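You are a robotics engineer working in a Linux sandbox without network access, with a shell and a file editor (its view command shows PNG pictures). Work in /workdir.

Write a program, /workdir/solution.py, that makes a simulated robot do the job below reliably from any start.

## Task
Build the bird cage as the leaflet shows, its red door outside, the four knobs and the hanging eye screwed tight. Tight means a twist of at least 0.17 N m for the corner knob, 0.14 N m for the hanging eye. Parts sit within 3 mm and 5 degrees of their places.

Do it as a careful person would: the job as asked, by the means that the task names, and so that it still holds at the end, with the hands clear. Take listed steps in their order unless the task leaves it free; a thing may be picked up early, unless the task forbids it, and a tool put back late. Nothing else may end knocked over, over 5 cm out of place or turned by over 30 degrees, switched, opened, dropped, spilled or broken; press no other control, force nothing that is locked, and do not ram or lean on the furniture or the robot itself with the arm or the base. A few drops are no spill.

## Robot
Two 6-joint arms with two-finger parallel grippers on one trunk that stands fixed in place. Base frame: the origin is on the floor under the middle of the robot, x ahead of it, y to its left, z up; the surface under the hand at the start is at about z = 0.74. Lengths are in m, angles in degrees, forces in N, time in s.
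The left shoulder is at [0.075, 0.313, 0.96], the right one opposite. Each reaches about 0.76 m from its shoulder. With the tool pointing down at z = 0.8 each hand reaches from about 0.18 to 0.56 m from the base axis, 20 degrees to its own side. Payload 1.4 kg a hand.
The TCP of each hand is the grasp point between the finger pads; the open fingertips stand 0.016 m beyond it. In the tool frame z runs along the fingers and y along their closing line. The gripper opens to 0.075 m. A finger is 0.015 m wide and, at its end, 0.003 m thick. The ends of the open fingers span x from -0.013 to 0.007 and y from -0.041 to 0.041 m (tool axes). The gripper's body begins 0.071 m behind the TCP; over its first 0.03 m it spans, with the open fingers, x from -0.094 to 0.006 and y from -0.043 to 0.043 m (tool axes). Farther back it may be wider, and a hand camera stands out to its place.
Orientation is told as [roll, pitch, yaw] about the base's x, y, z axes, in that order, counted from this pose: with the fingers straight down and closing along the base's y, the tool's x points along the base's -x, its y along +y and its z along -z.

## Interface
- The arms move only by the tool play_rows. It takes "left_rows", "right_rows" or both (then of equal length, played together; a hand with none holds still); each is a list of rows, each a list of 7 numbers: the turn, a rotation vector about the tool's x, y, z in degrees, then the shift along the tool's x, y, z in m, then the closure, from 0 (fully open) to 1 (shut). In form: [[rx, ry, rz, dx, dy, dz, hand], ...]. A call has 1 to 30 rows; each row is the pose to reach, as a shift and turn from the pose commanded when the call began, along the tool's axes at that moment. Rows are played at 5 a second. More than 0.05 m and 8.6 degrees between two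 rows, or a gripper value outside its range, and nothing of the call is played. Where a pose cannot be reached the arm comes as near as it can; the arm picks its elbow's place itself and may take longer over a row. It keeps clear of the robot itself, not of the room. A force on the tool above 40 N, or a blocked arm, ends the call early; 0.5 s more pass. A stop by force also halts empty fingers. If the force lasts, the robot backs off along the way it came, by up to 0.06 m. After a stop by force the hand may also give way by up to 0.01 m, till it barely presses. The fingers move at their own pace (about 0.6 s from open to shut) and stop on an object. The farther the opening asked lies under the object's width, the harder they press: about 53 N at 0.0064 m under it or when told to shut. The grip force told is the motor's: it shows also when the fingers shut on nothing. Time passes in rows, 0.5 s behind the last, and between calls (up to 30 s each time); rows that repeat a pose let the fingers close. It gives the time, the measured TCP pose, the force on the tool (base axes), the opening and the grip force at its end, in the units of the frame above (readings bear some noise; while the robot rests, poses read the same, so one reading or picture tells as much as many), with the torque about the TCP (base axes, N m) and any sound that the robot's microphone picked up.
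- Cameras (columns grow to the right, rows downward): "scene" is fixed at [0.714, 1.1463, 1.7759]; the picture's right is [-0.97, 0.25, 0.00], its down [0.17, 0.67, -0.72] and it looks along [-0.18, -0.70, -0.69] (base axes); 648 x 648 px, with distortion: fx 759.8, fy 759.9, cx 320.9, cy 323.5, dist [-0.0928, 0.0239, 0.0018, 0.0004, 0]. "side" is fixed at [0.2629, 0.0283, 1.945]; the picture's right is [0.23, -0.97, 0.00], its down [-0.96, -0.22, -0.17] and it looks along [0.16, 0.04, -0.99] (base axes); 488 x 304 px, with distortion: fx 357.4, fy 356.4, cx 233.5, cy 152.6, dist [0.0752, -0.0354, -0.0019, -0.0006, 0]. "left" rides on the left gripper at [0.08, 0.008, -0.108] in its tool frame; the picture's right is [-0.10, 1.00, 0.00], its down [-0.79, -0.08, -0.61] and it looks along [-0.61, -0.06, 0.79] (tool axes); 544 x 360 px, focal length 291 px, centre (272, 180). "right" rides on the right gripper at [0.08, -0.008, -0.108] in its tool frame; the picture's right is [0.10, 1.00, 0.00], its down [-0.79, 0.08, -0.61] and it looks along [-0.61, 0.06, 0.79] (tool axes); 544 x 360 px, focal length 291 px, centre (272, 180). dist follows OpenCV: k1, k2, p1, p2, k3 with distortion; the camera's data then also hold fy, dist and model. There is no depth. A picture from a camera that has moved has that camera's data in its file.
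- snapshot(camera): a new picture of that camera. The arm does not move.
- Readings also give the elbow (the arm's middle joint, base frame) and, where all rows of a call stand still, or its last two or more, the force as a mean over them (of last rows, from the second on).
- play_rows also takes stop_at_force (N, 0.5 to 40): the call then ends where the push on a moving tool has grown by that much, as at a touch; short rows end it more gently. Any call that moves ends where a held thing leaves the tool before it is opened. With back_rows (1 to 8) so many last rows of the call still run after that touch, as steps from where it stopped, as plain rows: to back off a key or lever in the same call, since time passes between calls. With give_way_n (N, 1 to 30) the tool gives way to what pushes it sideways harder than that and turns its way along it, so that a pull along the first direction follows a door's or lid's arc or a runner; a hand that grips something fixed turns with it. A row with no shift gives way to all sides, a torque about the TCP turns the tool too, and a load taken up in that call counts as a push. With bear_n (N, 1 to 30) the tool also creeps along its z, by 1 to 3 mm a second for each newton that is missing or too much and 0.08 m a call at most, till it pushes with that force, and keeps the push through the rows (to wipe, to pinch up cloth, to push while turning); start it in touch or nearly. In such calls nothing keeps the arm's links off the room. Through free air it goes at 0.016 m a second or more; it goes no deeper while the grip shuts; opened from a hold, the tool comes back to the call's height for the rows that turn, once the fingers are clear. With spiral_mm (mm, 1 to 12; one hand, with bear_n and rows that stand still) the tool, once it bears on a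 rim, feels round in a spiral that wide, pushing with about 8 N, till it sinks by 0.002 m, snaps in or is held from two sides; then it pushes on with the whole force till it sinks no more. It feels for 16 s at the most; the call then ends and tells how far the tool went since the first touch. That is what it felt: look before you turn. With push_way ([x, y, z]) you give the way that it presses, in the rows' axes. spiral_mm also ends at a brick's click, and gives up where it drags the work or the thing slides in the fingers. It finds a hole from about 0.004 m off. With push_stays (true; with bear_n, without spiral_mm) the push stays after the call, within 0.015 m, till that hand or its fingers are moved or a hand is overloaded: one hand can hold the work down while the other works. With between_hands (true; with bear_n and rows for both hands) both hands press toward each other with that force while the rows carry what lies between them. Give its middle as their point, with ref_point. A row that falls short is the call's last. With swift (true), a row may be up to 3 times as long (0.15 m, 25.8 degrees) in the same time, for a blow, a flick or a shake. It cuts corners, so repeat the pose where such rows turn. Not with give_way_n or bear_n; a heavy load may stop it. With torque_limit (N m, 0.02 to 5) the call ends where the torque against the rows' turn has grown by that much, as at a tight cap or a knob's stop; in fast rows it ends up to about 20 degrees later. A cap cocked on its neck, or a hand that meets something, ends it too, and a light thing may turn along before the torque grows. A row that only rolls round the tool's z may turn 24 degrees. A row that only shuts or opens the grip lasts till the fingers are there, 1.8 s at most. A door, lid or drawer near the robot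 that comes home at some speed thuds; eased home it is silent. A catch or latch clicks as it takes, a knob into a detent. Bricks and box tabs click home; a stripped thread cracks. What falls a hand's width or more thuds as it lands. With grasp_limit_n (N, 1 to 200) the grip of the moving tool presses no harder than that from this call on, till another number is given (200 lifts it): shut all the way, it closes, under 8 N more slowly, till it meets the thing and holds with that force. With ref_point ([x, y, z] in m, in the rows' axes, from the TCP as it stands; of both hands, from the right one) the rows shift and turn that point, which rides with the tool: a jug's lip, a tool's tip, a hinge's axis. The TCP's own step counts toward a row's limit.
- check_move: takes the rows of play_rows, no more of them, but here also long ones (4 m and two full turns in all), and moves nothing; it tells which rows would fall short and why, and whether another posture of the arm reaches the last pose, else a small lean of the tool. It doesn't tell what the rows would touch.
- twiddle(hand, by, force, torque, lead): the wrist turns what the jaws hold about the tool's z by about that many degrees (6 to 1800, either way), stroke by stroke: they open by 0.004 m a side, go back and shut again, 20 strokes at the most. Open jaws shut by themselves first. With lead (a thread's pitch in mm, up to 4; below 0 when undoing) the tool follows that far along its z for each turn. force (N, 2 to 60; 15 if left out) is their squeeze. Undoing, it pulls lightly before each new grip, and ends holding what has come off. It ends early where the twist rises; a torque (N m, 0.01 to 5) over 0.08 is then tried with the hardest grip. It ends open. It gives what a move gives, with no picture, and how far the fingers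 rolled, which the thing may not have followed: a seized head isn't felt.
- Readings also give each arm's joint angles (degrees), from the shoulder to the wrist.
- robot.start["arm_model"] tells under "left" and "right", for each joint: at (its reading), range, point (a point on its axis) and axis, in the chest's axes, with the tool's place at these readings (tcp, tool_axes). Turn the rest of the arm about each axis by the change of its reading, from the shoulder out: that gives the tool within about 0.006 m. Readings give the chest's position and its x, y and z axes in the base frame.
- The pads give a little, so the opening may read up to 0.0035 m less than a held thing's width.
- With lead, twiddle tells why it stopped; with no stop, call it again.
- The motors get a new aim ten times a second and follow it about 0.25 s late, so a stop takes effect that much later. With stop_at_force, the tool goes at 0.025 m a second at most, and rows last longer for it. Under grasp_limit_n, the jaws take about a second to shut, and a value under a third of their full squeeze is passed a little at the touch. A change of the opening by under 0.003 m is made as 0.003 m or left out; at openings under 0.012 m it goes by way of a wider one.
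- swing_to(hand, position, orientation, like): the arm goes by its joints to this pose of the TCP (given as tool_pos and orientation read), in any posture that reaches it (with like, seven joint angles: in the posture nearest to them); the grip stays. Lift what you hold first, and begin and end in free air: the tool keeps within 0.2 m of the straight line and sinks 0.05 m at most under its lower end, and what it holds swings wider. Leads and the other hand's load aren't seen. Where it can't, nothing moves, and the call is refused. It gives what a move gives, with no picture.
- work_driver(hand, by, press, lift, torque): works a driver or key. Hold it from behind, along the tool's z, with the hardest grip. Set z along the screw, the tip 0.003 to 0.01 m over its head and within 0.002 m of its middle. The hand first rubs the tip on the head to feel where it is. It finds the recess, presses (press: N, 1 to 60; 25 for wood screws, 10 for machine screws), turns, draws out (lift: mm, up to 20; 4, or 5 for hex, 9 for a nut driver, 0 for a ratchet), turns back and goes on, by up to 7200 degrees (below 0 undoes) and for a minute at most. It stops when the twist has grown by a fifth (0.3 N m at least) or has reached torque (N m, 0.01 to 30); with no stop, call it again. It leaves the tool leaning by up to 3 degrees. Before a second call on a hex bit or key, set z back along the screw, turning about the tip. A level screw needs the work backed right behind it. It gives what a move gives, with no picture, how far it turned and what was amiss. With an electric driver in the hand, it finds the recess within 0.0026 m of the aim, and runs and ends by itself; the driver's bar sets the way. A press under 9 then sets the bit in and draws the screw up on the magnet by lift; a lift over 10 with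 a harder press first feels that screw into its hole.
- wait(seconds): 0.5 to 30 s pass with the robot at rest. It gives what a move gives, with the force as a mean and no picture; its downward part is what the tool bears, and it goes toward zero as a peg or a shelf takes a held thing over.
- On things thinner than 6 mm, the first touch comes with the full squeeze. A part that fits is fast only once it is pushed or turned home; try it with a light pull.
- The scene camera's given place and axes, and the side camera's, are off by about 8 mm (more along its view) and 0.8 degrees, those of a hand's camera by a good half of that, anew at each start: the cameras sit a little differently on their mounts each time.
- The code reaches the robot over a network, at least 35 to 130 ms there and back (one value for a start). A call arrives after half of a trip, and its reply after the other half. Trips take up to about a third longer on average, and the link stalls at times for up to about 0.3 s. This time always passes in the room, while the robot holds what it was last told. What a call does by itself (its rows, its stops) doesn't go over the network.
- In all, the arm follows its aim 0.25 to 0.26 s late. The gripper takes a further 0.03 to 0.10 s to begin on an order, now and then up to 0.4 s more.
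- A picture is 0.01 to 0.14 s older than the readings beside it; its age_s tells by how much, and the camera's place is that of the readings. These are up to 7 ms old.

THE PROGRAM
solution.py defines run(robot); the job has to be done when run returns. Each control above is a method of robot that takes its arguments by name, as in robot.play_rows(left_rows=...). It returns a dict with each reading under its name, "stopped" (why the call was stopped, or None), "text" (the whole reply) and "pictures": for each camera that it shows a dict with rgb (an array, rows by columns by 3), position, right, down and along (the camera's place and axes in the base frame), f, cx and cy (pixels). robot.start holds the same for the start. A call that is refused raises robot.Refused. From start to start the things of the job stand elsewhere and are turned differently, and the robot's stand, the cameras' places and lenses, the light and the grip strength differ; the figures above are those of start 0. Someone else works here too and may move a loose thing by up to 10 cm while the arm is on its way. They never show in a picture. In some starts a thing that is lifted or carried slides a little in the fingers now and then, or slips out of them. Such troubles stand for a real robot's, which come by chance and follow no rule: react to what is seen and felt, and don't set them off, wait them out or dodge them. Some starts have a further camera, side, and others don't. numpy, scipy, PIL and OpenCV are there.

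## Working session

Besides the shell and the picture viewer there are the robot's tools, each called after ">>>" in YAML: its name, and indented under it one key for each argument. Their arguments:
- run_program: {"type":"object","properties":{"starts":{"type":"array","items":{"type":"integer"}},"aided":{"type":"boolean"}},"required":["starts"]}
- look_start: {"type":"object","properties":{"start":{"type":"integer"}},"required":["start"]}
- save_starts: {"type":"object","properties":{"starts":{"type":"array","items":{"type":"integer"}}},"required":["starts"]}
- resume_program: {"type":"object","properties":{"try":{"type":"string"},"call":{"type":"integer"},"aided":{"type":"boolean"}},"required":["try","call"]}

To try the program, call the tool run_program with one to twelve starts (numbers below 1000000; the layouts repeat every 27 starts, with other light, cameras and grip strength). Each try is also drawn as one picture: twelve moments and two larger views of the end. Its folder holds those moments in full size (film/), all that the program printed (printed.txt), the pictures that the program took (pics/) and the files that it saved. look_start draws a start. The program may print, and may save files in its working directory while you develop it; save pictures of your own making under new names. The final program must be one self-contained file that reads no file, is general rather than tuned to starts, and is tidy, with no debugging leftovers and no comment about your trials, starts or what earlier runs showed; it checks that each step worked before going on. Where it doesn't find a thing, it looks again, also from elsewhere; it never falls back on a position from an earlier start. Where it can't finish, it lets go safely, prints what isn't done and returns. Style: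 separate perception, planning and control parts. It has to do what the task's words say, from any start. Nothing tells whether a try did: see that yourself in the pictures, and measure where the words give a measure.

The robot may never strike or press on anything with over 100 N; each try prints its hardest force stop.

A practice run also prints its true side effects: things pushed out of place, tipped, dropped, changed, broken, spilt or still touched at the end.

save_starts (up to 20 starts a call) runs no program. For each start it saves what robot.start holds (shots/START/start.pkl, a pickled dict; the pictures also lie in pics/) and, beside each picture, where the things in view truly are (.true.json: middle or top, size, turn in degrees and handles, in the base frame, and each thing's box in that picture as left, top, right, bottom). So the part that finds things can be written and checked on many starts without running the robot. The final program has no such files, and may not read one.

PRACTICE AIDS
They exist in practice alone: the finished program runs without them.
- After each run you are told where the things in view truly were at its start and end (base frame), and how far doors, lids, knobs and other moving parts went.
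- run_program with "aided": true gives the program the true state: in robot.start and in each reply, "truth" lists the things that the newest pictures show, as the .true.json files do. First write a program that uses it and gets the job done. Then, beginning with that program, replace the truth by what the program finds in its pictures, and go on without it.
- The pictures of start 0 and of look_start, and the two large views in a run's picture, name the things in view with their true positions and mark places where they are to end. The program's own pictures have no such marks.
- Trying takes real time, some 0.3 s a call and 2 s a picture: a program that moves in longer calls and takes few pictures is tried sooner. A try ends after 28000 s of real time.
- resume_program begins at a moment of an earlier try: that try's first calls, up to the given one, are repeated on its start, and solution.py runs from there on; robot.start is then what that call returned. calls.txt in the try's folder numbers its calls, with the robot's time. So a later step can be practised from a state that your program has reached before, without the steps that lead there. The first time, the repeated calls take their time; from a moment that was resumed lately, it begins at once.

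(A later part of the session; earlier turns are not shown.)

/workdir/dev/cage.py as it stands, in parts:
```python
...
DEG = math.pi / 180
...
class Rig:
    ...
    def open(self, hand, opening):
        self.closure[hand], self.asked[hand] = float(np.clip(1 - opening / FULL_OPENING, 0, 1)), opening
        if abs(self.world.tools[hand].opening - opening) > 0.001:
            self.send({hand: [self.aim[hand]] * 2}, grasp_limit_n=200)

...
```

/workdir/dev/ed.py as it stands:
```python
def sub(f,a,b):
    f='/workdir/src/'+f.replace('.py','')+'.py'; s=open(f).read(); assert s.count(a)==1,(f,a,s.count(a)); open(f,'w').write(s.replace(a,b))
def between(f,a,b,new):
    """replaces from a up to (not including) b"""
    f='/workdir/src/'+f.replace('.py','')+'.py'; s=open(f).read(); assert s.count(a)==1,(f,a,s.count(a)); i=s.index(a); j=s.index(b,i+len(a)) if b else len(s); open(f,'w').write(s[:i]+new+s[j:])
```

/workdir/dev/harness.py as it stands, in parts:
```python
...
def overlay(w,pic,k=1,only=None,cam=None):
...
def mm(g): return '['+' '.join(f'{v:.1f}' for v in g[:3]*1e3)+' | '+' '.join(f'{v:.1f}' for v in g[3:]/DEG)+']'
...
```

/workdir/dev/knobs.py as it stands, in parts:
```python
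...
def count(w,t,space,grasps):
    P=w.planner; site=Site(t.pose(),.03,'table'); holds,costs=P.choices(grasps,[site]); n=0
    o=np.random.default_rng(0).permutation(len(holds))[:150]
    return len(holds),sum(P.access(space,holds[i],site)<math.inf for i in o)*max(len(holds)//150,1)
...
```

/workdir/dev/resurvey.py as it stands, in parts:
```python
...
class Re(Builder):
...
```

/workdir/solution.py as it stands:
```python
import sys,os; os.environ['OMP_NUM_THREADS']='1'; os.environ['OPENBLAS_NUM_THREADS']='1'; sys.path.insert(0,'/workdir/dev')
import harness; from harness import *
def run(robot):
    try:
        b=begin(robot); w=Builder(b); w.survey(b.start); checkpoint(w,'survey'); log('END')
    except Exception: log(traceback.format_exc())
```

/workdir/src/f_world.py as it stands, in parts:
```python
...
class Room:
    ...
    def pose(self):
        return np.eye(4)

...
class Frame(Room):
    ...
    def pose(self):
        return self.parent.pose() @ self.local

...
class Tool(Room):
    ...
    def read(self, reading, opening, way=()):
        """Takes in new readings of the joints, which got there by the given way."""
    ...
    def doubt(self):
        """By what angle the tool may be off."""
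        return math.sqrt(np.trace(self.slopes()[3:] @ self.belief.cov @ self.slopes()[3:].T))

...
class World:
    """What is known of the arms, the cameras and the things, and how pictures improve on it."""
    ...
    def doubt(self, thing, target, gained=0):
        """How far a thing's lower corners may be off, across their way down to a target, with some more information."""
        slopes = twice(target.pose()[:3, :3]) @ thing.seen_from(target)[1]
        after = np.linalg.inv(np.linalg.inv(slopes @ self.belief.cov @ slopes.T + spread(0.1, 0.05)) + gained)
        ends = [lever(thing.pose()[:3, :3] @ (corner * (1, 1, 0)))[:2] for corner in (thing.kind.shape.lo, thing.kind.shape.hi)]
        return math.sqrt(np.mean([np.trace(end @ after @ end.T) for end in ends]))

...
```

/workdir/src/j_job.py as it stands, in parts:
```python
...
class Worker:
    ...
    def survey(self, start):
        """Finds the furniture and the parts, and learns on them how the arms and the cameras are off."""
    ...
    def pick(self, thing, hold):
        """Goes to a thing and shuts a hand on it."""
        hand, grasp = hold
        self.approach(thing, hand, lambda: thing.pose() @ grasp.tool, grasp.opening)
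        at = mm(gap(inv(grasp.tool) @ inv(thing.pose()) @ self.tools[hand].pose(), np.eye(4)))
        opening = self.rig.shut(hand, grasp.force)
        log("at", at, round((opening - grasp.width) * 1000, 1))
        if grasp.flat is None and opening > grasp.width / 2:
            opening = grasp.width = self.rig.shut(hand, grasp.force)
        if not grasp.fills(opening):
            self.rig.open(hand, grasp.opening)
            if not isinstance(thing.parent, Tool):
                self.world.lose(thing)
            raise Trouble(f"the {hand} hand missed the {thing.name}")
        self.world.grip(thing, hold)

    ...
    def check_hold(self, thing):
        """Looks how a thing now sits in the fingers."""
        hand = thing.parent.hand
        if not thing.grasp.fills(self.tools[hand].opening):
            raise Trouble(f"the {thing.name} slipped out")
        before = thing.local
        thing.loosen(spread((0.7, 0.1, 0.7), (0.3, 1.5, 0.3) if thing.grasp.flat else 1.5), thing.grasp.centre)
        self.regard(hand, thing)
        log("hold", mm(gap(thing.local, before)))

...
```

```bash
cd /workdir; cat src/f_world.py; cat dev/resurvey.py
```

```text
# ---------------------------------------------------------------------------- perception: the model of the room

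STATE_SIZE = 240
ON_TABLE = spread((1, 1, 0.15), (0.05, 0.05, 1))
SUPPORTED, PLAIN = 0.16, 0.33  # shares of a thing's edges that a picture has to show


class Belief:
    """One Gaussian over the errors of all that is estimated: arms, cameras and things."""

    def __init__(self):
        self.cov, self.owners, self.used = np.zeros((STATE_SIZE, STATE_SIZE)), [], 0

    def add(self, owner, covariance):
        span = slice(self.used, self.used + len(covariance))
        self.cov[span, span], self.used = covariance, span.stop
        self.owners.append(owner)
        return span

    def renew(self, span, slopes, noise):
        """Makes a span of the errors a linear function of the present errors, plus noise."""
        rows = slopes @ self.cov
        self.cov[span], self.cov[:, span] = rows, rows.T
        self.cov[span, span] = rows @ slopes.T + noise

    def save(self):
        """The present estimates, to go back to."""
        holders = self.owners + [owner.arm for owner in self.owners if isinstance(owner, Tool)]
        return self.cov.copy(), [(holder, dict(vars(holder))) for holder in holders]

    def restore(self, saved):
        self.cov = saved[0].copy()
        for holder, values in saved[1]:
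            vars(holder).update(values)

    def learn(self, slopes, sharpness, pull):
        """Takes in a measurement of slopes @ errors, given by its information matrix and vector."""
        cross = self.cov @ slopes.T
        gain = np.linalg.inv(np.eye(len(pull)) + sharpness @ slopes @ cross)
        change = cross @ gain @ pull
        self.cov -= cross @ gain @ sharpness @ cross.T
        self.cov = (self.cov + self.cov.T) / 2
        for owner in self.owners:
            owner.correct(change[owner.span])


class Room:
    """The base frame."""

    def pose(self):
        return np.eye(4)

    def slopes(self):
        """How the pose shifts and turns with the belief's errors."""
        return np.zeros((6, STATE_SIZE))

    def seen_from(self, other):
        """The pose in another frame, and its slopes there."""
        T, F = self.pose(), other.pose()
        return inv(F) @ T, twice(F[:3, :3].T) @ (self.slopes() - lever(T[:3, 3] - F[:3, 3]) @ other.slopes())


class Frame(Room):
    """A frame that rides on a parent, at a pose that is estimated."""

    def __init__(self, belief, parent, local, covariance):
        self.belief, self.parent, self.local = belief, parent, local
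        self.span = belief.add(self, covariance)

    def pose(self):
        return self.parent.pose() @ self.local

    def slopes(self):
        R = self.parent.pose()[:3, :3]
        slopes = lever(R @ self.local[:3, 3]) @ self.parent.slopes()
        slopes[:, self.span] += twice(R)
        return slopes

    def correct(self, change):
        self.local = nudge(self.local, change)

    def reset(self, parent, local, covariance):
        self.parent, self.local = parent, local
        self.belief.renew(self.span, np.zeros((6, STATE_SIZE)), covariance)

    def attach(self, parent):
        self.local, slopes = self.seen_from(parent)
        self.parent = parent
        self.belief.renew(self.span, slopes, 0)

    def loosen(self, covariance, about=(0, 0, 0)):
        """Allows for an unseen move about one of its own points, given along the parent's axes."""
        carry = lever(-self.local[:3, :3] @ about)
        self.belief.cov[self.span, self.span] += carry @ covariance @ carry.T


class Tool(Room):
    """An arm's true tool frame: its joints are off by offsets, drift, sag and backlash, its foot by a pose."""

    DRIFT = np.array([0.05, 0.04, 0.04, 0.05, 0.06, 0.06]) * DEG

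    def __init__(self, belief, hand):
        self.belief, self.arm, self.hand = belief, Kinematics(hand), hand
        self.arm.foot = nudge(self.arm.foot, np.array([0, 0, 0, 0.1, -0.9, 0]) * DEG)
        self.errors = np.array([np.zeros(6), np.zeros(6), (0, 0.05, 0.1, 0.35, 1.7, 0), (-0.15, -0.02, 0, 0, -0.05, -0.02)]) * DEG
        sizes = np.concatenate([np.array([0.7, 0.7, 0.7, 3.5, 1.5, 2.7]) * DEG, self.DRIFT,
                                np.array([0, 0.04, 0.1, 0.3, 0.5, 0.3, 0.05, 0.02, 0.02, 0.02, 0.04, 0.03]) * DEG,
                                np.full(3, 0.006), np.array([0.3, 0.5, 0.05]) * DEG])
        root = np.diag(sizes)
        working = self.arm.inverse(pose((0.4, 0.25 * self.arm.side, 0.85), TOOL_DOWN))
        root[24:27, :6] = -self.arm.jacobian(working)[:3] * sizes[:6]
        self.span = belief.add(self, root @ root.T)
        self.reading, self.lash, self.opening, self.cache = working, np.zeros(6), FULL_OPENING, None

    def read(self, reading, opening, way=()):
        """Takes in new readings of the joints, which got there by the given way."""
        steps = np.diff(np.vstack([self.reading, *way, reading]), axis=0)
        for step in steps[:-1] if len(way) else steps:
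            self.lash = np.clip(self.lash + step / (0.3 * DEG), -1, 1)
        kept = math.exp(-np.linalg.norm(steps, axis=1).sum() / (15 * DEG))
        drift = slice(self.span.start + 6, self.span.start + 12)
        self.belief.renew(drift, kept * np.eye(STATE_SIZE)[drift], (1 - kept ** 2) * np.diag(self.DRIFT ** 2))
        self.errors[1] *= kept
        self.reading, self.opening, self.cache = reading, opening, None

    def strain(self, size, lasting=0.0):
        """Allows for the links' bending under a new load or a touch, and for offsets that have been learnt amiss."""
        errors = slice(self.span.start, self.span.start + 12)
        self.belief.cov[errors, errors] += np.diag(np.outer((lasting, size), (0.5, 0.3, 0.3, 0.6, 1, 1)).ravel() ** 2)

    def state(self):
        if self.cache is None:
            weight = self.arm.weight(self.reading + self.errors[0])
            factors = np.array([np.ones(6), np.ones(6), weight, self.lash])
            q = self.reading + (factors * self.errors).sum(0)
            T, slopes = self.arm.forward(q), np.zeros((6, STATE_SIZE))
            slopes[:, self.span] = np.hstack([np.tile(self.arm.jacobian(q), 4) * factors.ravel(),
                                              lever(T[:3, 3] - self.arm.foot[:3, 3])])
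            self.cache = q, T, slopes
        return self.cache

    def joints(self):
        return self.state()[0]

    def pose(self):
        return self.state()[1]

    def slopes(self):
        return self.state()[2]

    def doubt(self):
        """By what angle the tool may be off."""
        return math.sqrt(np.trace(self.slopes()[3:] @ self.belief.cov @ self.slopes()[3:].T))

    def readings_at(self, q, lash=0.0):
        """What the joints read when they truly stand at q."""
        return q - self.errors[0] - self.errors[1] - self.errors[2] * self.arm.weight(q) - self.errors[3] * lash

    def correct(self, change):
        self.errors = self.errors + change[:24].reshape(4, 6)
        self.arm.foot, self.cache = nudge(self.arm.foot, change[24:]), None


class Thing(Frame):
    """A part of the kit or of the furniture."""

    def __init__(self, belief, parent, name):
        super().__init__(belief, parent, np.eye(4), ON_TABLE)
        self.name, self.kind = name, KINDS[name.split()[0]]
        self.known, self.stands, self.grasp, self.source, self.misses = False, False, None, None, 0

    def middle(self):
        return apply(self.pose(), self.kind.middle)

    def line(self):
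        """The thing and those that carry it."""
        return [self] + (self.parent.line() if isinstance(self.parent, Thing) else [])


class World:
    """What is known of the arms, the cameras and the things, and how pictures improve on it."""

    COUNTS = {"cup": 2, "perch": 2, "post": 4, "short": 2, "knob": 4}

    def __init__(self):
        self.belief, self.room, self.rng = Belief(), Room(), np.random.default_rng(1)
        self.tools = {hand: Tool(self.belief, hand) for hand in HANDS}
        self.cameras = {hand: Frame(self.belief, tool, tool.arm.mount, spread((3, 3, 4.5), 0.3)) for hand, tool in self.tools.items()}
        names = [f"{kind} {k + 1}" if kind in self.COUNTS else kind for kind in KINDS for k in range(self.COUNTS.get(kind, 1))]
        self.things = {name: Thing(self.belief, self.room, name) for name in names}
        # A hand's camera always sees what that hand holds from the same side, and so always with the same error.
        self.guises = {hand: Frame(self.belief, self.room, np.eye(4), ON_TABLE) for hand in HANDS}

    def known(self):
        return [thing for thing in self.things.values() if all(one.known for one in thing.line())]

    def solids(self):
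        """The things that are known, and those that are missed where they stood and may still be near."""
        return [thing for thing in self.things.values() if all(one.known or one.stands for one in thing.line())]

    def lose(self, thing):
        thing.known, thing.stands = False, not isinstance(thing.parent, Tool) and (thing.known or thing.stands)
        thing.attach(self.room)

    def family(self, thing):
        """A thing and the parts that are fitted to it."""
        return [thing] + [one for one in self.things.values() if one.known and thing in one.line()[1:]]

    def assembly(self, thing):
        """What a thing looks like with the parts that are fitted to it."""
        family, shape = self.family(thing), Shape()
        for one in family:
            shape.include(one.kind.shape, inv(thing.pose()) @ one.pose())
        return Kind(shape) if len(family) > 1 else thing.kind

    def all(self, kind):
        return [thing for thing in self.things.values() if thing.kind is KINDS[kind]]

    def held(self, hand):
        return next((thing for thing in self.known() if thing.parent is self.tools[hand]), None)

    def hold(self, thing):
        """The hold that a hand has on a thing, as it now sits in the fingers."""
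        return Hold(thing.parent.hand, Grasp(inv(thing.local), thing.grasp.hold, thing.grasp.opening, 0.0))

    def take(self, name, data):
        """Makes a picture of a camera's data, with the robot blanked out."""
        picture = Picture(data)
        if name not in self.cameras:
            self.cameras[name] = Frame(self.belief, self.room, picture.given, spread(9, 0.7))
        picture.name, picture.camera, picture.place = name, self.cameras[name], self.cameras[name].pose()
        self.blank_out(picture, {hand: tool.joints() for hand, tool in self.tools.items()})
        return picture

    def blank_out(self, picture, joints):
        for hand, tool in self.tools.items():
            centres, radii = tool.arm.body(joints[hand], tool.opening)
            slopes = tool.seen_from(picture.camera)[1][:3]
            doubt = 1.5 * math.sqrt(np.linalg.eigvalsh(slopes @ self.belief.cov @ slopes.T)[-1])
            first = len(tool.arm.balls) if hand == picture.name else 0
            picture.hide(apply(inv(picture.place), centres[0, first:]), 1.2 * radii[first:] + doubt + 0.5 * MM)
        if picture.name in HANDS:
            picture.sight[PALM_ROW:] = 0

    def imagine(self, hand, q, camera):
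        """An empty picture, as a hand would take it at the joint angles q."""
        picture = Picture(dict(rgb=np.zeros((360, 544, 3), np.uint8), f=291, cx=272, cy=180, position=camera[:3, 3],
                               right=camera[:3, 0], down=camera[:3, 1], along=camera[:3, 2]))
        picture.name, picture.camera, picture.place = hand, self.cameras[hand], camera
        self.blank_out(picture, {name: q if name == hand else tool.joints() for name, tool in self.tools.items()})
        return picture

    def plainness(self, picture, points):
        """How well a picture shows points: 1 from near, less from afar, 0 if hidden."""
        into = inv(picture.place)
        points = apply(into, points)
        pixels, distance = picture.project(points), np.linalg.norm(points, axis=1)
        shown = picture.shows(pixels, points[:, 2]) & (np.abs(pixels - picture.centre) < picture.centre - 15).all(1)
        tracer = Tracer(picture, [(thing.kind.shape, into @ thing.pose()) for thing in self.known()])
        shown[shown] = tracer.cast(pixels[shown])[1] > points[shown, 2] - 0.02
        return shown * np.clip((0.6 - distance) / 0.3, 0, 1)

    def foresee(self, hand, q, camera, thing, group):
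        """How far off, across its way down, a thing would be known to be after a hand's view of it and a group."""
        picture = self.imagine(hand, q, camera)
        things = self.known()
        placed = [(one.kind.shape, inv(camera) @ one.pose()) for one in things]
        marks = Marks(picture, placed, [i for i, one in enumerate(things) if one is thing or one in group])
        marks.offsets, marks.fits = np.zeros((len(marks.pixel), 1)), 0.6 * marks.due(slice(None))[:, None] ** 2
        T, error = inv(camera) @ thing.pose(), np.zeros((6, 6))
        for rows in map(np.flatnonzero, (marks.body == things.index(thing), marks.body != things.index(thing))):
            weak = np.linalg.inv(spread(10, 5))
            seen = marks.settle(rows, marks.slopes(rows, T[:3, 3]), np.zeros(6), weak, np.zeros(6), (0.8,)).sharpness if len(rows) else 0
            error += np.linalg.inv(seen + weak) + self.floor(picture, T)
        turn = twice(camera[:3, :3])
        return self.doubt(thing, group[0], np.linalg.inv(turn @ error @ turn.T))

    def doubt(self, thing, target, gained=0):
        """How far a thing's lower corners may be off, across their way down to a target, with some more information."""
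        slopes = twice(target.pose()[:3, :3]) @ thing.seen_from(target)[1]
        after = np.linalg.inv(np.linalg.inv(slopes @ self.belief.cov @ slopes.T + spread(0.1, 0.05)) + gained)
        ends = [lever(thing.pose()[:3, :3] @ (corner * (1, 1, 0)))[:2] for corner in (thing.kind.shape.lo, thing.kind.shape.hi)]
        return math.sqrt(np.mean([np.trace(end @ after @ end.T) for end in ends]))

    def sight_fingers(self, hand, data):
        """Learns from the outline of a hand's open fingers how its camera sits on it."""
        picture, tool = Picture(data), self.tools[hand]
        T, slopes = tool.seen_from(self.cameras[hand])
        guess, evidence = fit_body(lambda U: FingerMarks(picture, U, tool.opening), T, slopes @ self.belief.cov @ slopes.T,
                                   36, self.rng)
        if evidence.support > 0.45:
            self.take_in(T, slopes, guess, evidence, spread(0.15, 0.15))
        return evidence.support

    def take_in(self, T, slopes, guess, evidence, floor):
        """Takes in the evidence of edges that were sought round a guess, trusting it less where it surprises."""
        expected = slopes @ self.belief.cov @ slopes.T
        pull = evidence.pull - evidence.sharpness @ gap(T, guess)
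        move = expected @ np.linalg.solve(np.eye(6) + evidence.sharpness @ (expected + floor), pull)
        surprise = move @ np.linalg.solve(expected + 1e-12 * np.eye(6), move)
        soften = np.linalg.inv(np.eye(6) + evidence.sharpness @ (floor + max(surprise / 16 - 1, 0) * expected))
        self.belief.learn(slopes, soften @ evidence.sharpness, soften @ pull)

    def apparent(self, picture, thing):
        """The frame in which a thing appears to a picture's camera."""
        return self.guises[picture.name] if thing.parent is self.tools.get(picture.name) else thing

    def placed(self, picture, things):
        into = inv(picture.camera.pose())
        return [(thing.kind.shape, into @ self.apparent(picture, thing).pose()) for thing in things]

    def blur(self, marks, rows, slopes, origin):
        """By how many pixels marks may be off."""
        rates = marks.slopes(rows, origin)
        return math.sqrt(np.mean(rates @ (slopes @ self.belief.cov @ slopes.T) * rates) * 6)

    def observe(self, picture, only=None):
        """Fits the known things to a picture; gives the support that each thing in view finds there."""
        things, supports, leaders = self.known(), {}, set()
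        frames = [self.apparent(picture, thing) for thing in things]
        pending = [i for i, thing in enumerate(things) if only is None or thing in only]
        while pending:
            placed = self.placed(picture, things)
            marks = Marks(picture, placed, pending)
            rows = {i: np.flatnonzero(marks.body == i) for i in pending}
            pending = [i for i in pending if len(rows[i]) >= 10]
            blurs = {i: self.blur(marks, rows[i], frames[i].seen_from(picture.camera)[1], placed[i][1][:3, 3]) for i in pending}
            done = sorted((i for i in pending if blurs[i] < 1.6), key=lambda i: -len(rows[i]))
            if done:
                marks.search(4, 3)
                for i in done:
                    supports[things[i]] = self.refine(marks, rows[i], frames[i], placed[i][1])
            elif pending:
                lead = min(pending, key=lambda i: blurs[i] / len(rows[i]) ** 2)
                into = twice(inv(picture.camera.pose())[:3, :3] @ things[lead].pose()[:3, :3])
                group = [i for i in pending if i == lead or lead not in leaders and self.blur(
                    marks, rows[i], into @ frames[i].seen_from(frames[lead])[1], placed[i][1][:3, 3]) < min(3, blurs[lead] / 2)]
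                support = self.lock(picture, frames[lead], placed, lead, group, blurs[lead])
                leaders.add(lead)
                if len(group) == 1:
                    supports[things[lead]], done = support, [lead]
            pending = [i for i in pending if i not in done]
        picture.place = picture.camera.pose()
        return supports

    def retry(self, picture, things, widen):
        """Fits things to a picture anew with more room for error, and keeps the outcome if they then fit much better."""
        before, saved = sum(picture.supports.get(thing, 0) for thing in things), self.belief.save()
        widen()
        supports = self.observe(picture, things)
        log("   retry", len(things), things[0].name, round(before, 2), round(sum(supports.values()), 2))
        if sum(supports.values()) > 1.2 * before + 0.08:
            picture.supports |= supports
        else:
            self.belief.restore(saved)
            picture.place = picture.camera.pose()

    def floor(self, picture, T):
        """The part of a fit's error that more edges do not lessen."""
        distance, ray = max(np.linalg.norm(T[:3, 3]), 0.1), np.append(T[:3, 3], np.zeros(3))
        return spread(0.05 + 0.12 * distance / picture.f / MM, 0.05) + 0.002 ** 2 * np.outer(ray, ray)

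    def refine(self, marks, rows, thing, guess):
        T, slopes = thing.seen_from(marks.picture.camera)
        mean, precision = gap(T, guess), np.linalg.inv(slopes @ self.belief.cov @ slopes.T + self.floor(marks.picture, T))
        evidence = marks.settle(rows, marks.slopes(rows, guess[:3, 3]), mean, precision, mean, (2, 1.4, 1, 0.8, 0.8))
        if evidence.support > SUPPORTED:
            self.take_in(T, slopes, guess, evidence, self.floor(marks.picture, T))
        return evidence.support

    def lock(self, picture, thing, placed, lead, group, blur):
        """Seeks a thing whose place is in doubt, together with those that are well known relative to it."""
        T, slopes = thing.seen_from(picture.camera)

        def make_marks(U):
            carry = U @ inv(T)
            return Marks(picture, [(shape, carry @ V if i in group else V) for i, (shape, V) in enumerate(placed)], group)

        floor = self.floor(picture, T) * (1 if len(group) == 1 else 9)
        guess, evidence = fit_body(make_marks, T, slopes @ self.belief.cov @ slopes.T + floor, min(3.5 * blur, 60), self.rng)
        if evidence and evidence.support > SUPPORTED:
            self.take_in(T, slopes, guess, evidence, floor)
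        return evidence.support if evidence else 0.0

    def grip(self, thing, hold):
        """Notes that a hand has shut on a thing, which the pads have then squared and centred."""
        tool, grasp = self.tools[hold.hand], hold.grasp
        if not isinstance(thing.parent, Tool):
            thing.source = thing.pose()
        thing.attach(tool)
        thing.grasp = grasp
        tool.strain(0.2 * DEG)
        thing.loosen(spread((0.7, 2, 0.7), (3, 1.5, 3)), grasp.centre)
        guise, axes = self.guises[hold.hand], twice(thing.local[:3, :3].T @ self.cameras[hold.hand].local[:3, :3])
        guise.reset(thing, np.eye(4), 0)
        guise.loosen(axes @ spread((0.15, 0.2, 1.5), (0.8, 0.8, 0.15)) @ axes.T, grasp.centre)
        if grasp.flat is None:
            thing.loosen(spread(2, (4, 4, 12)), grasp.centre)
            return
        centre, across = apply(thing.local, grasp.centre), thing.local[:3, :3] @ grasp.across
        slopes = np.zeros((3, STATE_SIZE))
        slopes[:, thing.span] = np.vstack([lever(centre - thing.local[:3, 3])[1], lever(across)[[0, 2]] * (0, 0, 0, 1, 1, 1)])
        sharpness = np.diag(np.array([0.4 * MM, *[(1 if grasp.flat else 3) * DEG] * 2]) ** -2)
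        self.belief.learn(slopes, sharpness, -sharpness @ (centre[1], across[0], across[2]))

    def expect(self, thing, parent, local, covariance):
        """Takes in that a thing must be near a pose in another frame."""
        T, slopes = thing.seen_from(parent)
        sharpness = np.linalg.inv(covariance)
        self.belief.learn(slopes, sharpness, sharpness @ gap(local, T))
"""replays the pictures of recorded surveys: resurvey.py mode seed run..."""
from env import *
import env
cage.checkpoint=lambda *a:0; cage.mm=mm; cage.show=show; cage.tru=lambda *a:''
OUT=[]; cage.log=lambda *a:OUT.append(a)
class Done(Exception): pass
class Stub: pass
def pics(d):
    calls=[(int(l[1:].split()[0]),l.split("'")[3]) for l in open(d+'/trace.txt') if l[0]=='#' and ' snapshot ' in l]
    end=next(int(l[1:].split(']')[0]) for l in open(d+'/log.txt') if 'score cup' in l or 'score door' in l)
    fs=sorted((f for f in glob.glob(d+'/pics/*.png') if not f.split('/')[-1].startswith('000')),key=lambda f:int(f.split('/')[-1].split('_')[0]))
    return [(n,c,f) for (n,c),f in zip(calls,fs) if n<=end]
def data(f): j=json.load(open(f[:-4]+'.json')); j['rgb']=cv2.imread(f)[...,::-1].copy(); return j
def reading(h,j): k=Kinematics(h); return k.inverse(Picture(j).given@inv(k.mount))
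class Re(Builder):
    def __init__(s,d,seed):
        s.world=World(); s.world.rng=np.random.default_rng(seed); s.planner,s.finder=Planner(s.world),Finder(s.world); s.things,s.tools=s.world.things,s.world.tools
        s.list=pics(d); s.fixed=[c for n,c,f in s.list[:2] if c not in HANDS]; s.rig=s; s.cur={c:f for n,c,f in s.list[:2]}; s.res={h:[] for h in HANDS}
        s.start={'pictures':{h:data(f'{d}/pics/000_{h}.png') for h in HANDS}}
        for h in HANDS: s.tools[h].read(reading(h,s.start['pictures'][h]),.075)
    def anchor(s,h): pass
    def rest(s): pass
    def snapshot(s,c): return s.world.take(c,data(s.cur[c]))
    def go_home(s,h): t=s.tools[h]; t.read(t.readings_at(home(t.arm)),.075)
    def peer(s,h,*a):
        while True:
            e=next((x for x in s.list if x[1]==h),None)
            if not e: return None
            s.list.remove(e); q=reading(h,data(e[2]))
            if np.abs(q-s.tools[h].reading).max()>.02: break
        s.tools[h].read(q,.075,[q]); s.cur[h]=e[2]; p=s.look(h); s.res[h].append(np.mean([v for t,v in p.supports.items() if t.name!='leaflet'] or [0])); return p
    def tour(s,*a): Builder.tour(s,*a); raise Done
if __name__=='__main__':
    if sys.argv[1]=='0': Finder.align=lambda s,p:0
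    for run in sys.argv[3:]:
      for d in sorted(glob.glob(f'/workdir/runs/{run}*')):
        t0=time.time(); OUT.clear(); w=Re(d,int(sys.argv[2]))
        try: w.survey(w.start)
        except Done: pass
        print(d[-11:],f'{time.time()-t0:.0f}s',*[h[0]+' '+' '.join(f'{v*100:.0f}' for v in r) for h,r in w.res.items()],'poor',sum(a[0]=='   poor' and a[1] for a in OUT),(w.tools['right'].errors[0]/DEG).round(1),flush=True)
        if len(sys.argv)==4 and d.endswith(run[-2:]): [print(*a) for a in OUT]
```

```bash
cd /workdir; cat src/g_find.py; wc -l src/*.py; grep -n "log(\|checkpoint(\|lag(" src/[a-e]*.py
```

```text
# ---------------------------------------------------------------------------- perception: finding things

def likeness(tones, material):
    """The probability density of tones under a material."""
    x, y = unit(TONES[material, 1:] - GREY)
    scaled = (tones - TONES[material]) @ (np.array([(1, 0, 0), (0, x, -y), (0, y, x)]) / TONE_SPREADS[material])
    return np.exp(-0.5 * (scaled ** 2).sum(-1)) / (15.7 * TONE_SPREADS[material].prod())


class Chart:
    """How much better each material explains each pixel than the things that are known do."""

    def __init__(self, picture, into, things):
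        self.picture, self.into = picture, into
        self.placed = [(thing.kind.shape, into @ thing.pose()) for thing in things]
        shown, self.depth = np.zeros_like(picture.sight, np.uint8), np.full_like(picture.sight, 9)
        if things:
            shown, self.depth = Tracer(picture, self.placed).render()
        tones = tone(picture.smooth)
        v, u = np.mgrid[:picture.height:4, :picture.width:4].reshape(2, -1)
        ahead = (np.abs(self.hits(u, v, TABLE_Z)[:, :2] - (0.6, 0)) < (0.25, 0.45)).all(1)
        bare = (shown[v, u] == TABLE) | ahead & (shown[v, u] == UNKNOWN)
        cast, sample = np.zeros(3), tones[v, u][bare & (picture.sight[v, u] > 50)]
        for _ in range(4):
            weights = likeness(sample - cast, TABLE)
            cast = weights @ (sample - TONES[TABLE]) * (0.4, 0.7, 0.7) / (weights.sum() + 2000)
        tones -= cast
        expected = 0
        for material in np.unique(shown):
            expected = np.maximum(expected, likeness(tones, material) * cv2.dilate(np.uint8(shown == material), np.ones((3, 3))))
        self.gain = np.array([np.float16(np.log((likeness(tones, material) + 0.4) / (expected + 0.4))) for material in range(len(TONES))])
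        self.gain[:, (shown == PAPER) | (picture.sight < 50)] = 0

    def hits(self, u, v, height):
        """Where the rays of pixels meet a level plane."""
        camera = inv(self.into)
        rays = self.picture.rays(np.column_stack([u, v])) @ camera[:3, :3].T
        return camera[:3, 3] + rays * ((height - camera[2, 3]) / np.minimum(rays[:, 2], -0.05))[:, None]

    def shows(self, middle, radius):
        """Whether the picture shows some of a ball."""
        points = apply(self.into, middle + CORNERS * radius / 2)
        return self.picture.shows(self.picture.project(points), points[:, 2]).any()

    def score(self, kind, poses, count):
        """How well each of the poses explains the picture's colours."""
        chosen = np.linspace(0, len(kind.points) - 1, count).astype(int)
        poses = self.into @ poses
        turn = poses[:, :3, :3].transpose(0, 2, 1)
        points = kind.points[chosen] @ turn + poses[:, None, :3, 3]
        depth = np.maximum(points[..., 2], 0.03)
        area = np.maximum(-(kind.normals[chosen] @ turn * points).sum(2), 0) / depth ** 3
        u, v = np.rint(self.picture.project(points)).astype(int).transpose(2, 0, 1)
        inside = (u >= 0) & (v >= 0) & (u < self.picture.width) & (v < self.picture.height)
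        u, v = u * inside, v * inside
        gain = self.gain[kind.materials[chosen], v, u] * (inside & (depth < self.depth[v, u] + 0.01))
        pixels = area.sum(1) * kind.area * len(kind.points) / count * self.picture.f ** 2
        return (gain * area).sum(1) / (area.sum(1) + 1e-9) * np.log1p(pixels / 100) / 3

    def support(self, kind, T, rng):
        """The best support that the picture's edges give to a pose near T, weighted by their number, and that pose."""
        if not self.shows(apply(T, kind.middle), kind.radius):
            return 0.0, T
        slip, tip = 2 + 60 * kind.radius, 0.5 if kind.radius > 0.05 else 5
        carry = twice(self.into[:3, :3]) @ lever(-T[:3, :3] @ kind.middle)
        reach = np.clip(2.5 * slip * MM * self.picture.f / np.linalg.norm(apply(self.into @ T, kind.middle)), 5, 30)
        guess, evidence = fit_body(lambda U: Marks(self.picture, self.placed + [(kind.shape, U)], [len(self.placed)]),
                                   self.into @ T, carry @ spread((slip, slip, 2), (tip, tip, 8)) @ carry.T, reach, rng)
        if evidence is None:
            return 0.0, T
        return (evidence.support - SUPPORTED) * math.log1p(evidence.count / 20), inv(self.into) @ nudge(guess, evidence.move)


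class Finder:
    """Searches pictures for things that lie at unknown places."""

    def __init__(self, world):
        self.world, self.rng = world, world.rng

    def charts(self, pictures):
        return [Chart(picture, inv(picture.place if picture.name in HANDS else picture.camera.pose()), self.world.known())
                for picture in pictures]

    def align(self, picture):
        """Learns roughly, from the colours in a hand's picture, how its camera stands to the things."""
        world, gain = self.world, np.clip(Chart(picture, inv(picture.place), []).gain, -1, 1.5)
        materials, depths = Tracer(picture, world.placed(picture, world.known())).render()
        v, u = np.nonzero((materials != UNKNOWN) & (picture.sight > 50))
        odds = np.where(materials[v, u] == TABLE, 0.2, 1.0)
        if (odds == 1).sum() < 1500:
            return
        v, u = np.stack([v, u])[:, self.rng.choice(len(u), 900, p=odds / odds.sum())]
        materials, points = materials[v, u], picture.rays(np.column_stack([u, v])) * depths[v, u, None]
        T, slopes = world.things["table"].seen_from(picture.camera)
        expected, moves = slopes @ world.belief.cov @ slopes.T, np.zeros((1, 6))
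        for size in (1.3, 0.6, 0.35, 0.2, 0.1):
            jitter = size * self.rng.multivariate_normal(np.zeros(6), expected, 500)
            moves = np.vstack([moves, moves[self.rng.integers(len(moves), size=500)] + jitter])
            pixels = picture.project(points + moves[:, None, :3] + np.cross(moves[:, None, 3:], points - T[:3, 3]))
            shown = picture.shows(pixels.reshape(-1, 2), 50).reshape(len(moves), -1)
            u, v = np.rint(pixels).astype(int).transpose(2, 0, 1) * shown
            scores = np.where(shown, gain[materials, v, u], 0.6).mean(1, dtype=float)
            moves = moves[np.argsort((moves @ np.linalg.inv(expected) * moves).sum(1) - 200 * scores)[:12]]
        points = points[materials != TABLE]
        rates = np.vstack([lever(point - T[:3, 3])[:2] * picture.f / point[2] for point in points])
        sharpness = rates.T @ rates / len(points) / 4 ** 2
        log("   align", mm(moves[0]), scores.max().round(2))
        world.belief.learn(slopes, sharpness, sharpness @ moves.mean(0))

    def ground(self, points, kind):
        """The height of the table, or of a flat thing on it, under points."""
        height = np.full(points.shape[:-1], TABLE_Z)
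        for thing in (self.world.things[name] for name in ("rack", "base")):
            if thing.known and kind.radius < 0.13:
                shape = thing.kind.shape
                over = (np.abs(apply(inv(thing.pose()), points) - shape.centre[0]) < shape.half[0])[..., :2].all(-1)
                height[over] = TABLE_Z + 2 * shape.half[0, 2]
        return height

    def lay(self, kind, rests, places):
        """Poses of a kind at rest, from rows of x, y and yaw."""
        poses = np.tile(np.eye(4), (len(places), 1, 1))
        poses[:, :3, :3], poses[:, :2, 3] = turns(2, places[:, 2]), places[:, :2]
        poses[:, 2, 3] = self.ground(poses[:, :3, 3], kind)
        return poses @ np.array(kind.rests)[rests]

    def guesses(self, kind, chart, count):
        """Rests and places that put a point of the kind on a pixel of that point's colour."""
        material = np.bincount(kind.materials, (kind.normals[:, 2] > 0.5) + 0.3).argmax()
        odds = np.maximum(chart.gain[material].ravel().astype(float) - 0.7, 0) ** 2 + 1e-9
        v, u = np.divmod(self.rng.choice(len(odds), count, p=odds / odds.sum()), chart.picture.width)
        rests, yaw = self.rng.integers(len(kind.rests), size=count), self.rng.uniform(-math.pi, math.pi, count)
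        rest = np.array(kind.rests)[rests]
        spot = kind.points[self.rng.choice(np.flatnonzero(kind.materials == material), count)]
        spot = np.einsum("nij,nj->ni", turns(2, yaw), np.einsum("nij,nj->ni", rest[:, :3, :3], spot) + rest[:, :3, 3])
        return rests, np.column_stack([(chart.hits(u, v, TABLE_Z + spot[:, 2]) - spot)[:, :2], yaw])

    def search(self, kind, charts, allowed, around=None):
        """The likeliest resting poses of a kind with their scores: one at each of several places, or several around one."""
        def score(rests, places, count):
            poses = self.lay(kind, rests, places)
            return sum(chart.score(kind, poses, count) for chart in charts) - 99.0 * ~allowed(places)

        if around is None:
            rests, places = map(np.concatenate, zip(*(self.guesses(kind, chart, 16000 // len(charts)) for chart in charts)))
        else:
            rests = self.rng.integers(len(kind.rests), size=1500)
            places = np.column_stack([self.rng.normal(around[:2], kind.radius / 5, (1500, 2)), self.rng.uniform(-math.pi, math.pi, 1500)])
        chosen = self.rng.permutation(np.flatnonzero(allowed(places)))[:5000]
        rests, places, found = rests[chosen], places[chosen], []
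        scores = score(rests, places, 60)
        while len(found) < 6 and scores.max(initial=-99) > -50:
            best = scores.argmax()
            rest, cloud = rests[best], places[best:best + 1]
            for size in (0.2, 0.12, 0.07, 0.04, 0.025):
                jitter = self.rng.normal(size=(120, 3)) * size * (kind.radius, kind.radius, 1.6)
                cloud = np.vstack([cloud, cloud[self.rng.integers(len(cloud), size=120)] + jitter])
                merits = score(np.full(len(cloud), rest), cloud, 240)
                cloud = cloud[np.argsort(-merits)[:8]]
            T = self.lay(kind, [rest], cloud[:1])[0]
            supports, fitted = zip(*(chart.support(kind, T, self.rng) for chart in charts))
            U = fitted[np.argmax(supports)]
            cloud[0] = (*apply(U, kind.middle)[:2], cloud[0, 2] + gap(U, T)[5])
            found.append((merits.max() + 4 * sum(supports), self.lay(kind, [rest], cloud[:1])[0]))
            period = 2 * math.pi / len(kind.twins) if kind.rests[rest][2, 2] > 0.99 else 2 * math.pi
            for centre in (places[best], cloud[0]):
                scores[np.linalg.norm(places[:, :2] - centre[:2], axis=1) < min(kind.radius, 0.05) if around is None else
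                       (rests == rest) & (np.abs(wrap(places[:, 2] - centre[2], period)) < 35 * DEG)] = -99
        return sorted(found, key=lambda pair: -pair[0])

    def on_table(self, places):
        """Whether places are on the table, and not under the leaflet, whose drawings look like the parts."""
        table, leaflet = self.world.things["table"], self.world.things["leaflet"]
        if not table.known:
            return (places[:, 0] > 0.2) & (places[:, 0] < 0.95) & (np.abs(places[:, 1]) < 0.8)
        x, y, _ = apply(inv(leaflet.pose()), places * (1, 1, 0)).T
        covered = leaflet.known & (x > -0.008) & (np.abs(y) < leaflet.kind.shape.hi[1] + 0.06)
        return (np.abs(apply(inv(table.pose()), places * (1, 1, 0))) < table.kind.shape.hi)[:, :2].all(1) & ~covered

    def best(self, thing, charts, near=None, within=0.15, askew=math.pi, looks=None):
        """The best score and pose for a thing on the table, clear of the others of its size."""
        others = [one.middle()[:2] for one in self.world.known() if one is not thing and one.parent is self.world.room
                  and 0.6 < one.kind.radius / thing.kind.radius < 1.6 and one.kind.radius < 0.05]

        def allowed(places):
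            ok = self.on_table(places) & (np.abs(wrap(places[:, 2])) <= askew)
            for middle in others:
                ok &= np.linalg.norm(places[:, :2] - middle, axis=1) > 0.018
            return ok if near is None else ok & (np.linalg.norm(places[:, :2] - near[:2], axis=1) < within)

        kind = looks or thing.kind
        found = self.search(kind, charts, allowed)
        for score, T in found[:2]:
            middle = apply(T, kind.middle)
            showing = [chart for chart in charts if chart.shows(middle, kind.radius)]
            found += self.search(kind, showing, allowed, middle) if showing and score > 0.4 * found[0][0] else []
        found = [(score, T) for score, T in found if self.has_room(thing, T)]
        for T in filter(lambda T: allowed(T[None, :3, 3] * (1, 1, 0))[0], self.berths(thing)):
            found.append((sum(chart.score(thing.kind, T[None], 240)[0] + 4 * chart.support(thing.kind, T, self.rng)[0] for chart in charts), T))
        return max(found, key=lambda pair: pair[0], default=(-math.inf, None))

    def has_room(self, thing, T):
        """Whether a thing at the pose T would not lie deep inside another part."""
        points = apply(T, thing.kind.points[::5])
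        return all(np.mean(one.kind.shape.distance(apply(inv(one.pose()), points)) < -0.002) < 0.03
                   for one in self.world.known() if one.kind.pinches and thing not in one.line())

    def berths(self, thing):
        """The empty places that a thing may have fallen into: in the rack, in the cage and where it was picked up."""
        things, kind = self.world.things, thing.name.split()[0]
        rack, target = things["rack"], things["doorway" if kind == "door" else "base"]
        poses = [rack.pose() @ local for name, local in SLOTS.items() if rack.known and name.split()[0] == kind]
        if thing.grasp:
            poses += [thing.source] + [target.pose() @ pose(WAYS[kind].thread * EZ) @ seat for seat in SEATS[kind]]
        others = [one.pose()[:3, 3] for one in self.world.all(kind) if one.known]
        return [T for T in poses if all(np.linalg.norm(T[:3, 3] - place) > 0.015 for place in others)]

    def settle(self, thing, T):
        """Notes that a thing has been found at about the pose T."""
        small = thing.kind.radius < 0.05
        thing.reset(self.world.room, thing.kind.nearest_twin(T, thing.pose()), spread((0, 0, 0.1), 0.05))
        thing.loosen(spread((4, 4, 1.5), (5, 5, 12)) if small else spread((12, 12, 0), (0, 0, 3)), thing.kind.middle)
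        thing.known, thing.misses = True, 0

    def find(self, things, pictures, least=1.0, **where):
        """Finds lost things in pictures, the plainest first; gives those that it does not find."""
        lost = list(things)
        for thing in lost:
            thing.known = False
        while lost:
            charts, found = self.charts(pictures), []
            firsts = {thing.kind: thing for thing in reversed(lost)}.values()
            for (score, T), thing in sorted(((self.best(thing, charts, **where), thing) for thing in firsts), key=lambda one: -one[0][0]):
                if score > least and all(np.linalg.norm(apply(T, thing.kind.middle) - one.middle())
                                         > min(one.kind.radius, thing.kind.radius) for one in found):
                    self.settle(thing, T)
                    log("   score", thing.name, round(score, 1), (thing.middle() * 1000).round(), round(tilt_of(T) / DEG))
                    found.append(thing)
            if not found:
                break
            lost, charts = [thing for thing in lost if thing not in found], None
        return lost
   138 src/a_geom.py
   142 src/b_shape.py
   138 src/c_arm.py
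   323 src/d_see.py
   260 src/e_kit.py
   412 src/f_world.py
   244 src/g_find.py
   494 src/h_plan.py
   195 src/i_ctrl.py
   305 src/j_job.py
   200 src/k_fit.py
   147 src/l_job.py
  2998 total
src/d_see.py:17:    logs = np.log(rgb + 12.0)
```

```bash
cd /workdir/dev; cat > final.py <<'E'
"""makes the self-contained solution from src/, without the debugging statements"""
import ast,glob,sys,builtins,symtable
text=''.join(open(f).read() for f in sorted(glob.glob('/workdir/src/*.py'))); lines=text.split('\n'); drop=set()
for n in ast.walk(ast.parse(text)):
    if isinstance(n,ast.Expr) and isinstance(n.value,ast.Call) and getattr(n.value.func,'id','') in('log','checkpoint'): drop|=set(range(n.lineno-1,n.end_lineno))
out='\n'.join(l for i,l in enumerate(lines) if i not in drop and not l.endswith('# dev'))
tree=ast.parse(out); ns={}; exec(compile(out,'solution','exec'),ns)
def walk(t):
    for s in t.get_symbols():
        if s.is_global() and s.is_referenced() and s.get_name() not in ns and not hasattr(builtins,s.get_name()): print('UNDEFINED',s.get_name(),'in',t.get_name())
    for c in t.get_children(): walk(c)
walk(symtable.symtable(out,'s','exec'))
loads={n.id for n in ast.walk(tree) if isinstance(n,ast.Name) and isinstance(n.ctx,ast.Load)}|{n.attr for n in ast.walk(tree) if isinstance(n,ast.Attribute) and isinstance(n.ctx,ast.Load)}
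for n in ast.walk(tree):
    if isinstance(n,(ast.FunctionDef,ast.ClassDef)) and n.name not in loads and n.name not in('run',) and not n.name.startswith('__'): print('UNUSED',n.name)
    if isinstance(n,ast.FunctionDef):
        ld={m.id for m in ast.walk(n) if isinstance(m,ast.Name) and isinstance(m.ctx,ast.Load)}
        for v in {m.id for m in ast.walk(n) if isinstance(m,ast.Name) and isinstance(m.ctx,ast.Store)}|{a.arg for a in n.args.args}:
            if v not in ld and v not in('_','self'): print('UNUSED VAR',v,'in',n.name)
for k in ns:
    if k not in loads and not k.startswith('__') and k!='run': print('UNUSED GLOBAL',k)
open(sys.argv[1] if len(sys.argv)>1 else '/workdir/solution.py','w').write(out); print(out.count('\n'),'lines; longest',max(map(len,out.split('\n'))))
E
python - <<'E'
from ed import *
sub('j_job',"at = mm(gap(inv(grasp.tool) @ inv(thing.pose()) @ self.tools[hand].pose(), np.eye(4)))","at = mm(gap(inv(grasp.tool) @ inv(thing.pose()) @ self.tools[hand].pose(), np.eye(4)))  # dev")
sub('j_job',"        before = thing.local\n","        before = thing.local  # dev\n")
E
python final.py /workdir/tmp/final.py; cd /workdir; python dev/resurvey.py 2>&1 | tail -1; cd dev; python resurvey.py 1 1 039_start58 | cut -c1-200 | head -70
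```

```text
UNDEFINED k in top
UNDEFINED j in top
UNDEFINED z in top
UNDEFINED across in top
UNDEFINED x in top
UNDEFINED yaw in top
UNUSED VAR row in agreement
UNUSED VAR lead in lock
2964 lines; longest 144
IndexError: list index out of range
039_start58 10s l 47 35 46 60 47 41 39 r 43 39 38 26 28 35 63 poor 1 [ 0.3  0.1 -0.1 -2.   0.6  0.7]
   score rack 9.5 [448. 363. 764.] 0
   score base 15.7 [568.  90. 838.] 0
   score roof 13.7 [ 554. -183.  772.] 0
   score tray 12.7 [ 309. -171.  753.] 0
   score leaflet 19.2 [793.  16. 873.] 0
   align [-4.8 -1.5 -1.5 | -0.5 1.0 -1.7] 1.16
   align [4.5 -4.8 -2.1 | -0.0 0.8 -0.4] 1.32
   align [9.0 3.8 -12.9 | 1.0 2.5 0.2] 1.17
   poor False 5 0.09
   poor True 5 0.09
   retry 5 tray 0.47 1.69
```

```bash
cd /workdir/dev; cat > t.py <<'E'
from resurvey import *
import harness
d=glob.glob('/workdir/runs/039_start58')[0]; ims=[]
old=Re.look
def look(s,c,only=None):
    p=old(s,c,only); print(c,{t.name:round(v,2) for t,v in p.supports.items() if v>0 and t.kind.radius>.05},(s.tools[c].errors[0]/DEG).round(1),round(s.tools[c].doubt()/DEG,2))
    if c=='right': ims.append(harness.overlay(s.world,p))
    return p
Re.look=look
w=Re(d,1); o=World.sight_fingers
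def sf(s,h,dd): r=o(s,h,dd); print('fingers',h,r); return r
World.sight_fingers=sf
try: w.survey(w.start)
except Done: pass
ims=(ims+[ims[0]*0]*9)[:9]
cv2.imwrite('/workdir/tmp/a.png',np.vstack([np.hstack(ims[i:i+3]) for i in(0,3,6)])[...,::-1])
E
python t.py; grep -n "def agreement" -A12 ../src/d_see.py
```

```text
fingers left 0.471062431196897
fingers right 0.4786649439385667
left {'base': 0.52, 'rack': 0.41, 'short 2': 0.33, 'short 1': 0.36, 'doorway': 0.26, 'leaflet': 0.47, 'post 2': 0.63, 'long': 0.39, 'roof': 0.53, 'post 1': 0.53, 'table': 0.85} [ 0.3  0.1  0.   0.5  1.  -1.1] 0.49
left {'rack': 0.44, 'table': 0.73, 'short 1': 0.31, 'short 2': 0.21, 'long': 0.11, 'doorway': 0.25, 'post 3': 0.33, 'post 2': 0.29, 'post 4': 0.33} [ 0.1  0.2 -0.  -0.   0.6 -2.1] 0.44
left {'doorway': 0.32, 'long': 0.53, 'short 2': 0.29, 'rack': 0.56, 'table': 0.7, 'leaflet': 0.53, 'post 4': 0.37, 'base': 0.55, 'short 1': 0.46, 'post 3': 0.46, 'post 1': 0.37} [ 0.1  0.5 -0.2 -0.1  0.6 -2. ] 0.41
left {'table': 0.9, 'tray': 0.36, 'rack': 0.53} [ 0.1  0.5 -0.2 -0.1  0.6 -2. ] 0.42
left {'table': 0.92, 'rack': 0.67, 'doorway': 0.24, 'long': 0.31, 'short 2': 0.27} [ 0.1  0.5 -0.  -0.2  0.6 -2. ] 0.4
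left {'base': 0.5, 'doorway': 0.3, 'short 2': 0.27, 'long': 0.5, 'leaflet': 0.65, 'post 2': 0.39, 'post 3': 0.28, 'table': 0.69, 'rack': 0.54, 'post 4': 0.16, 'post 1': 0.47, 'short 1': 0.45} [ 0.1  0.5 -0.1 -0.2  0.6 -2. ] 0.4
left {'base': 0.43, 'rack': 0.51, 'leaflet': 0.73, 'roof': 0.5, 'short 2': 0.35, 'doorway': 0.25, 'post 1': 0.2, 'long': 0.46, 'short 1': 0.43} [ 0.1  0.5 -0.  -0.2  0.6 -2. ] 0.4
right {'table': 0.73, 'leaflet': 0.12, 'roof': 0.13} [ 0.  -0.2 -0.2 -4.8  0.6 -0.2] 1.09
right {'tray': 0.33, 'roof': 0.19, 'leaflet': 0.05, 'table': 0.65} [ 0.5 -0.5  0.4 -3.5  0.3  1.4] 0.44
right {'tray': 0.27, 'base': 0.22, 'roof': 0.2, 'leaflet': 0.09, 'table': 0.83} [ 0.8 -1.4  0.2 -1.9  0.5  1.7] 0.4
right {'roof': 0.21, 'table': 0.31} [ 0.8 -1.  -0.  -1.8  0.4  1.8] 0.43
right {'leaflet': 0.49, 'roof': 0.32, 'table': 0.23} [ 0.6 -0.9  0.3 -1.9  0.4  1.6] 0.42
right {'tray': 0.4, 'base': 0.52, 'roof': 0.46, 'table': 0.32, 'rack': 0.08} [ 0.   0.1 -0.2 -2.   0.6  0.9] 0.39
right {'table': 0.63} [ 0.3  0.1 -0.1 -2.   0.6  0.7] 0.46
219:    def agreement(self, row, seen):
220-        """How well seen steps of tone agree with those between the materials on a mark's two sides."""
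221-        sides = self.sides[row]
222-        scale = np.array([0.45, 0.12, 0.12])
223-        expected, seen = (TONES[sides[:, 1]] - TONES[sides[:, 0]]) / scale, seen / scale
224-        size = (expected ** 2).sum(1)
225-        share = np.clip((seen * expected).sum(1) / (size + 1e-9), 0.4, 1.4)
226-        miss = ((seen - share[:, None] * expected) ** 2).sum(1) / (1.5 + 0.06 * size)
227-        fit = np.exp(-0.5 * miss) * np.where(sides[:, 0] == sides[:, 1], 0.6, 1.0)
228-        return np.where((sides == UNKNOWN).any(1), 0.5, fit)
229-
230-    def slopes(self, rows, origin):
231-        """How fast marks move along their normals, in pixels, as their body shifts and turns about a point."""
--
305:    def agreement(self, row, seen):
306-        return np.tanh(np.maximum(seen[:, 0], 0) / 0.4)
307-
308-
309-def fit_body(make_marks, T, covariance, reach, rng):
310-    """Fits a rigid body, from coarse to fine, whose pose in the camera's frame is expected to be T."""
311-    precision, guess = np.linalg.inv(covariance), T
312-    while True:
313-        marks, mean, move = make_marks(guess), gap(T, guess), np.zeros(6)
314-        rows = np.arange(len(marks.pixel))
315-        if len(rows) < 6:
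316-            return guess, None
317-        marks.search(reach, 6 if reach > 6 else 3)
```

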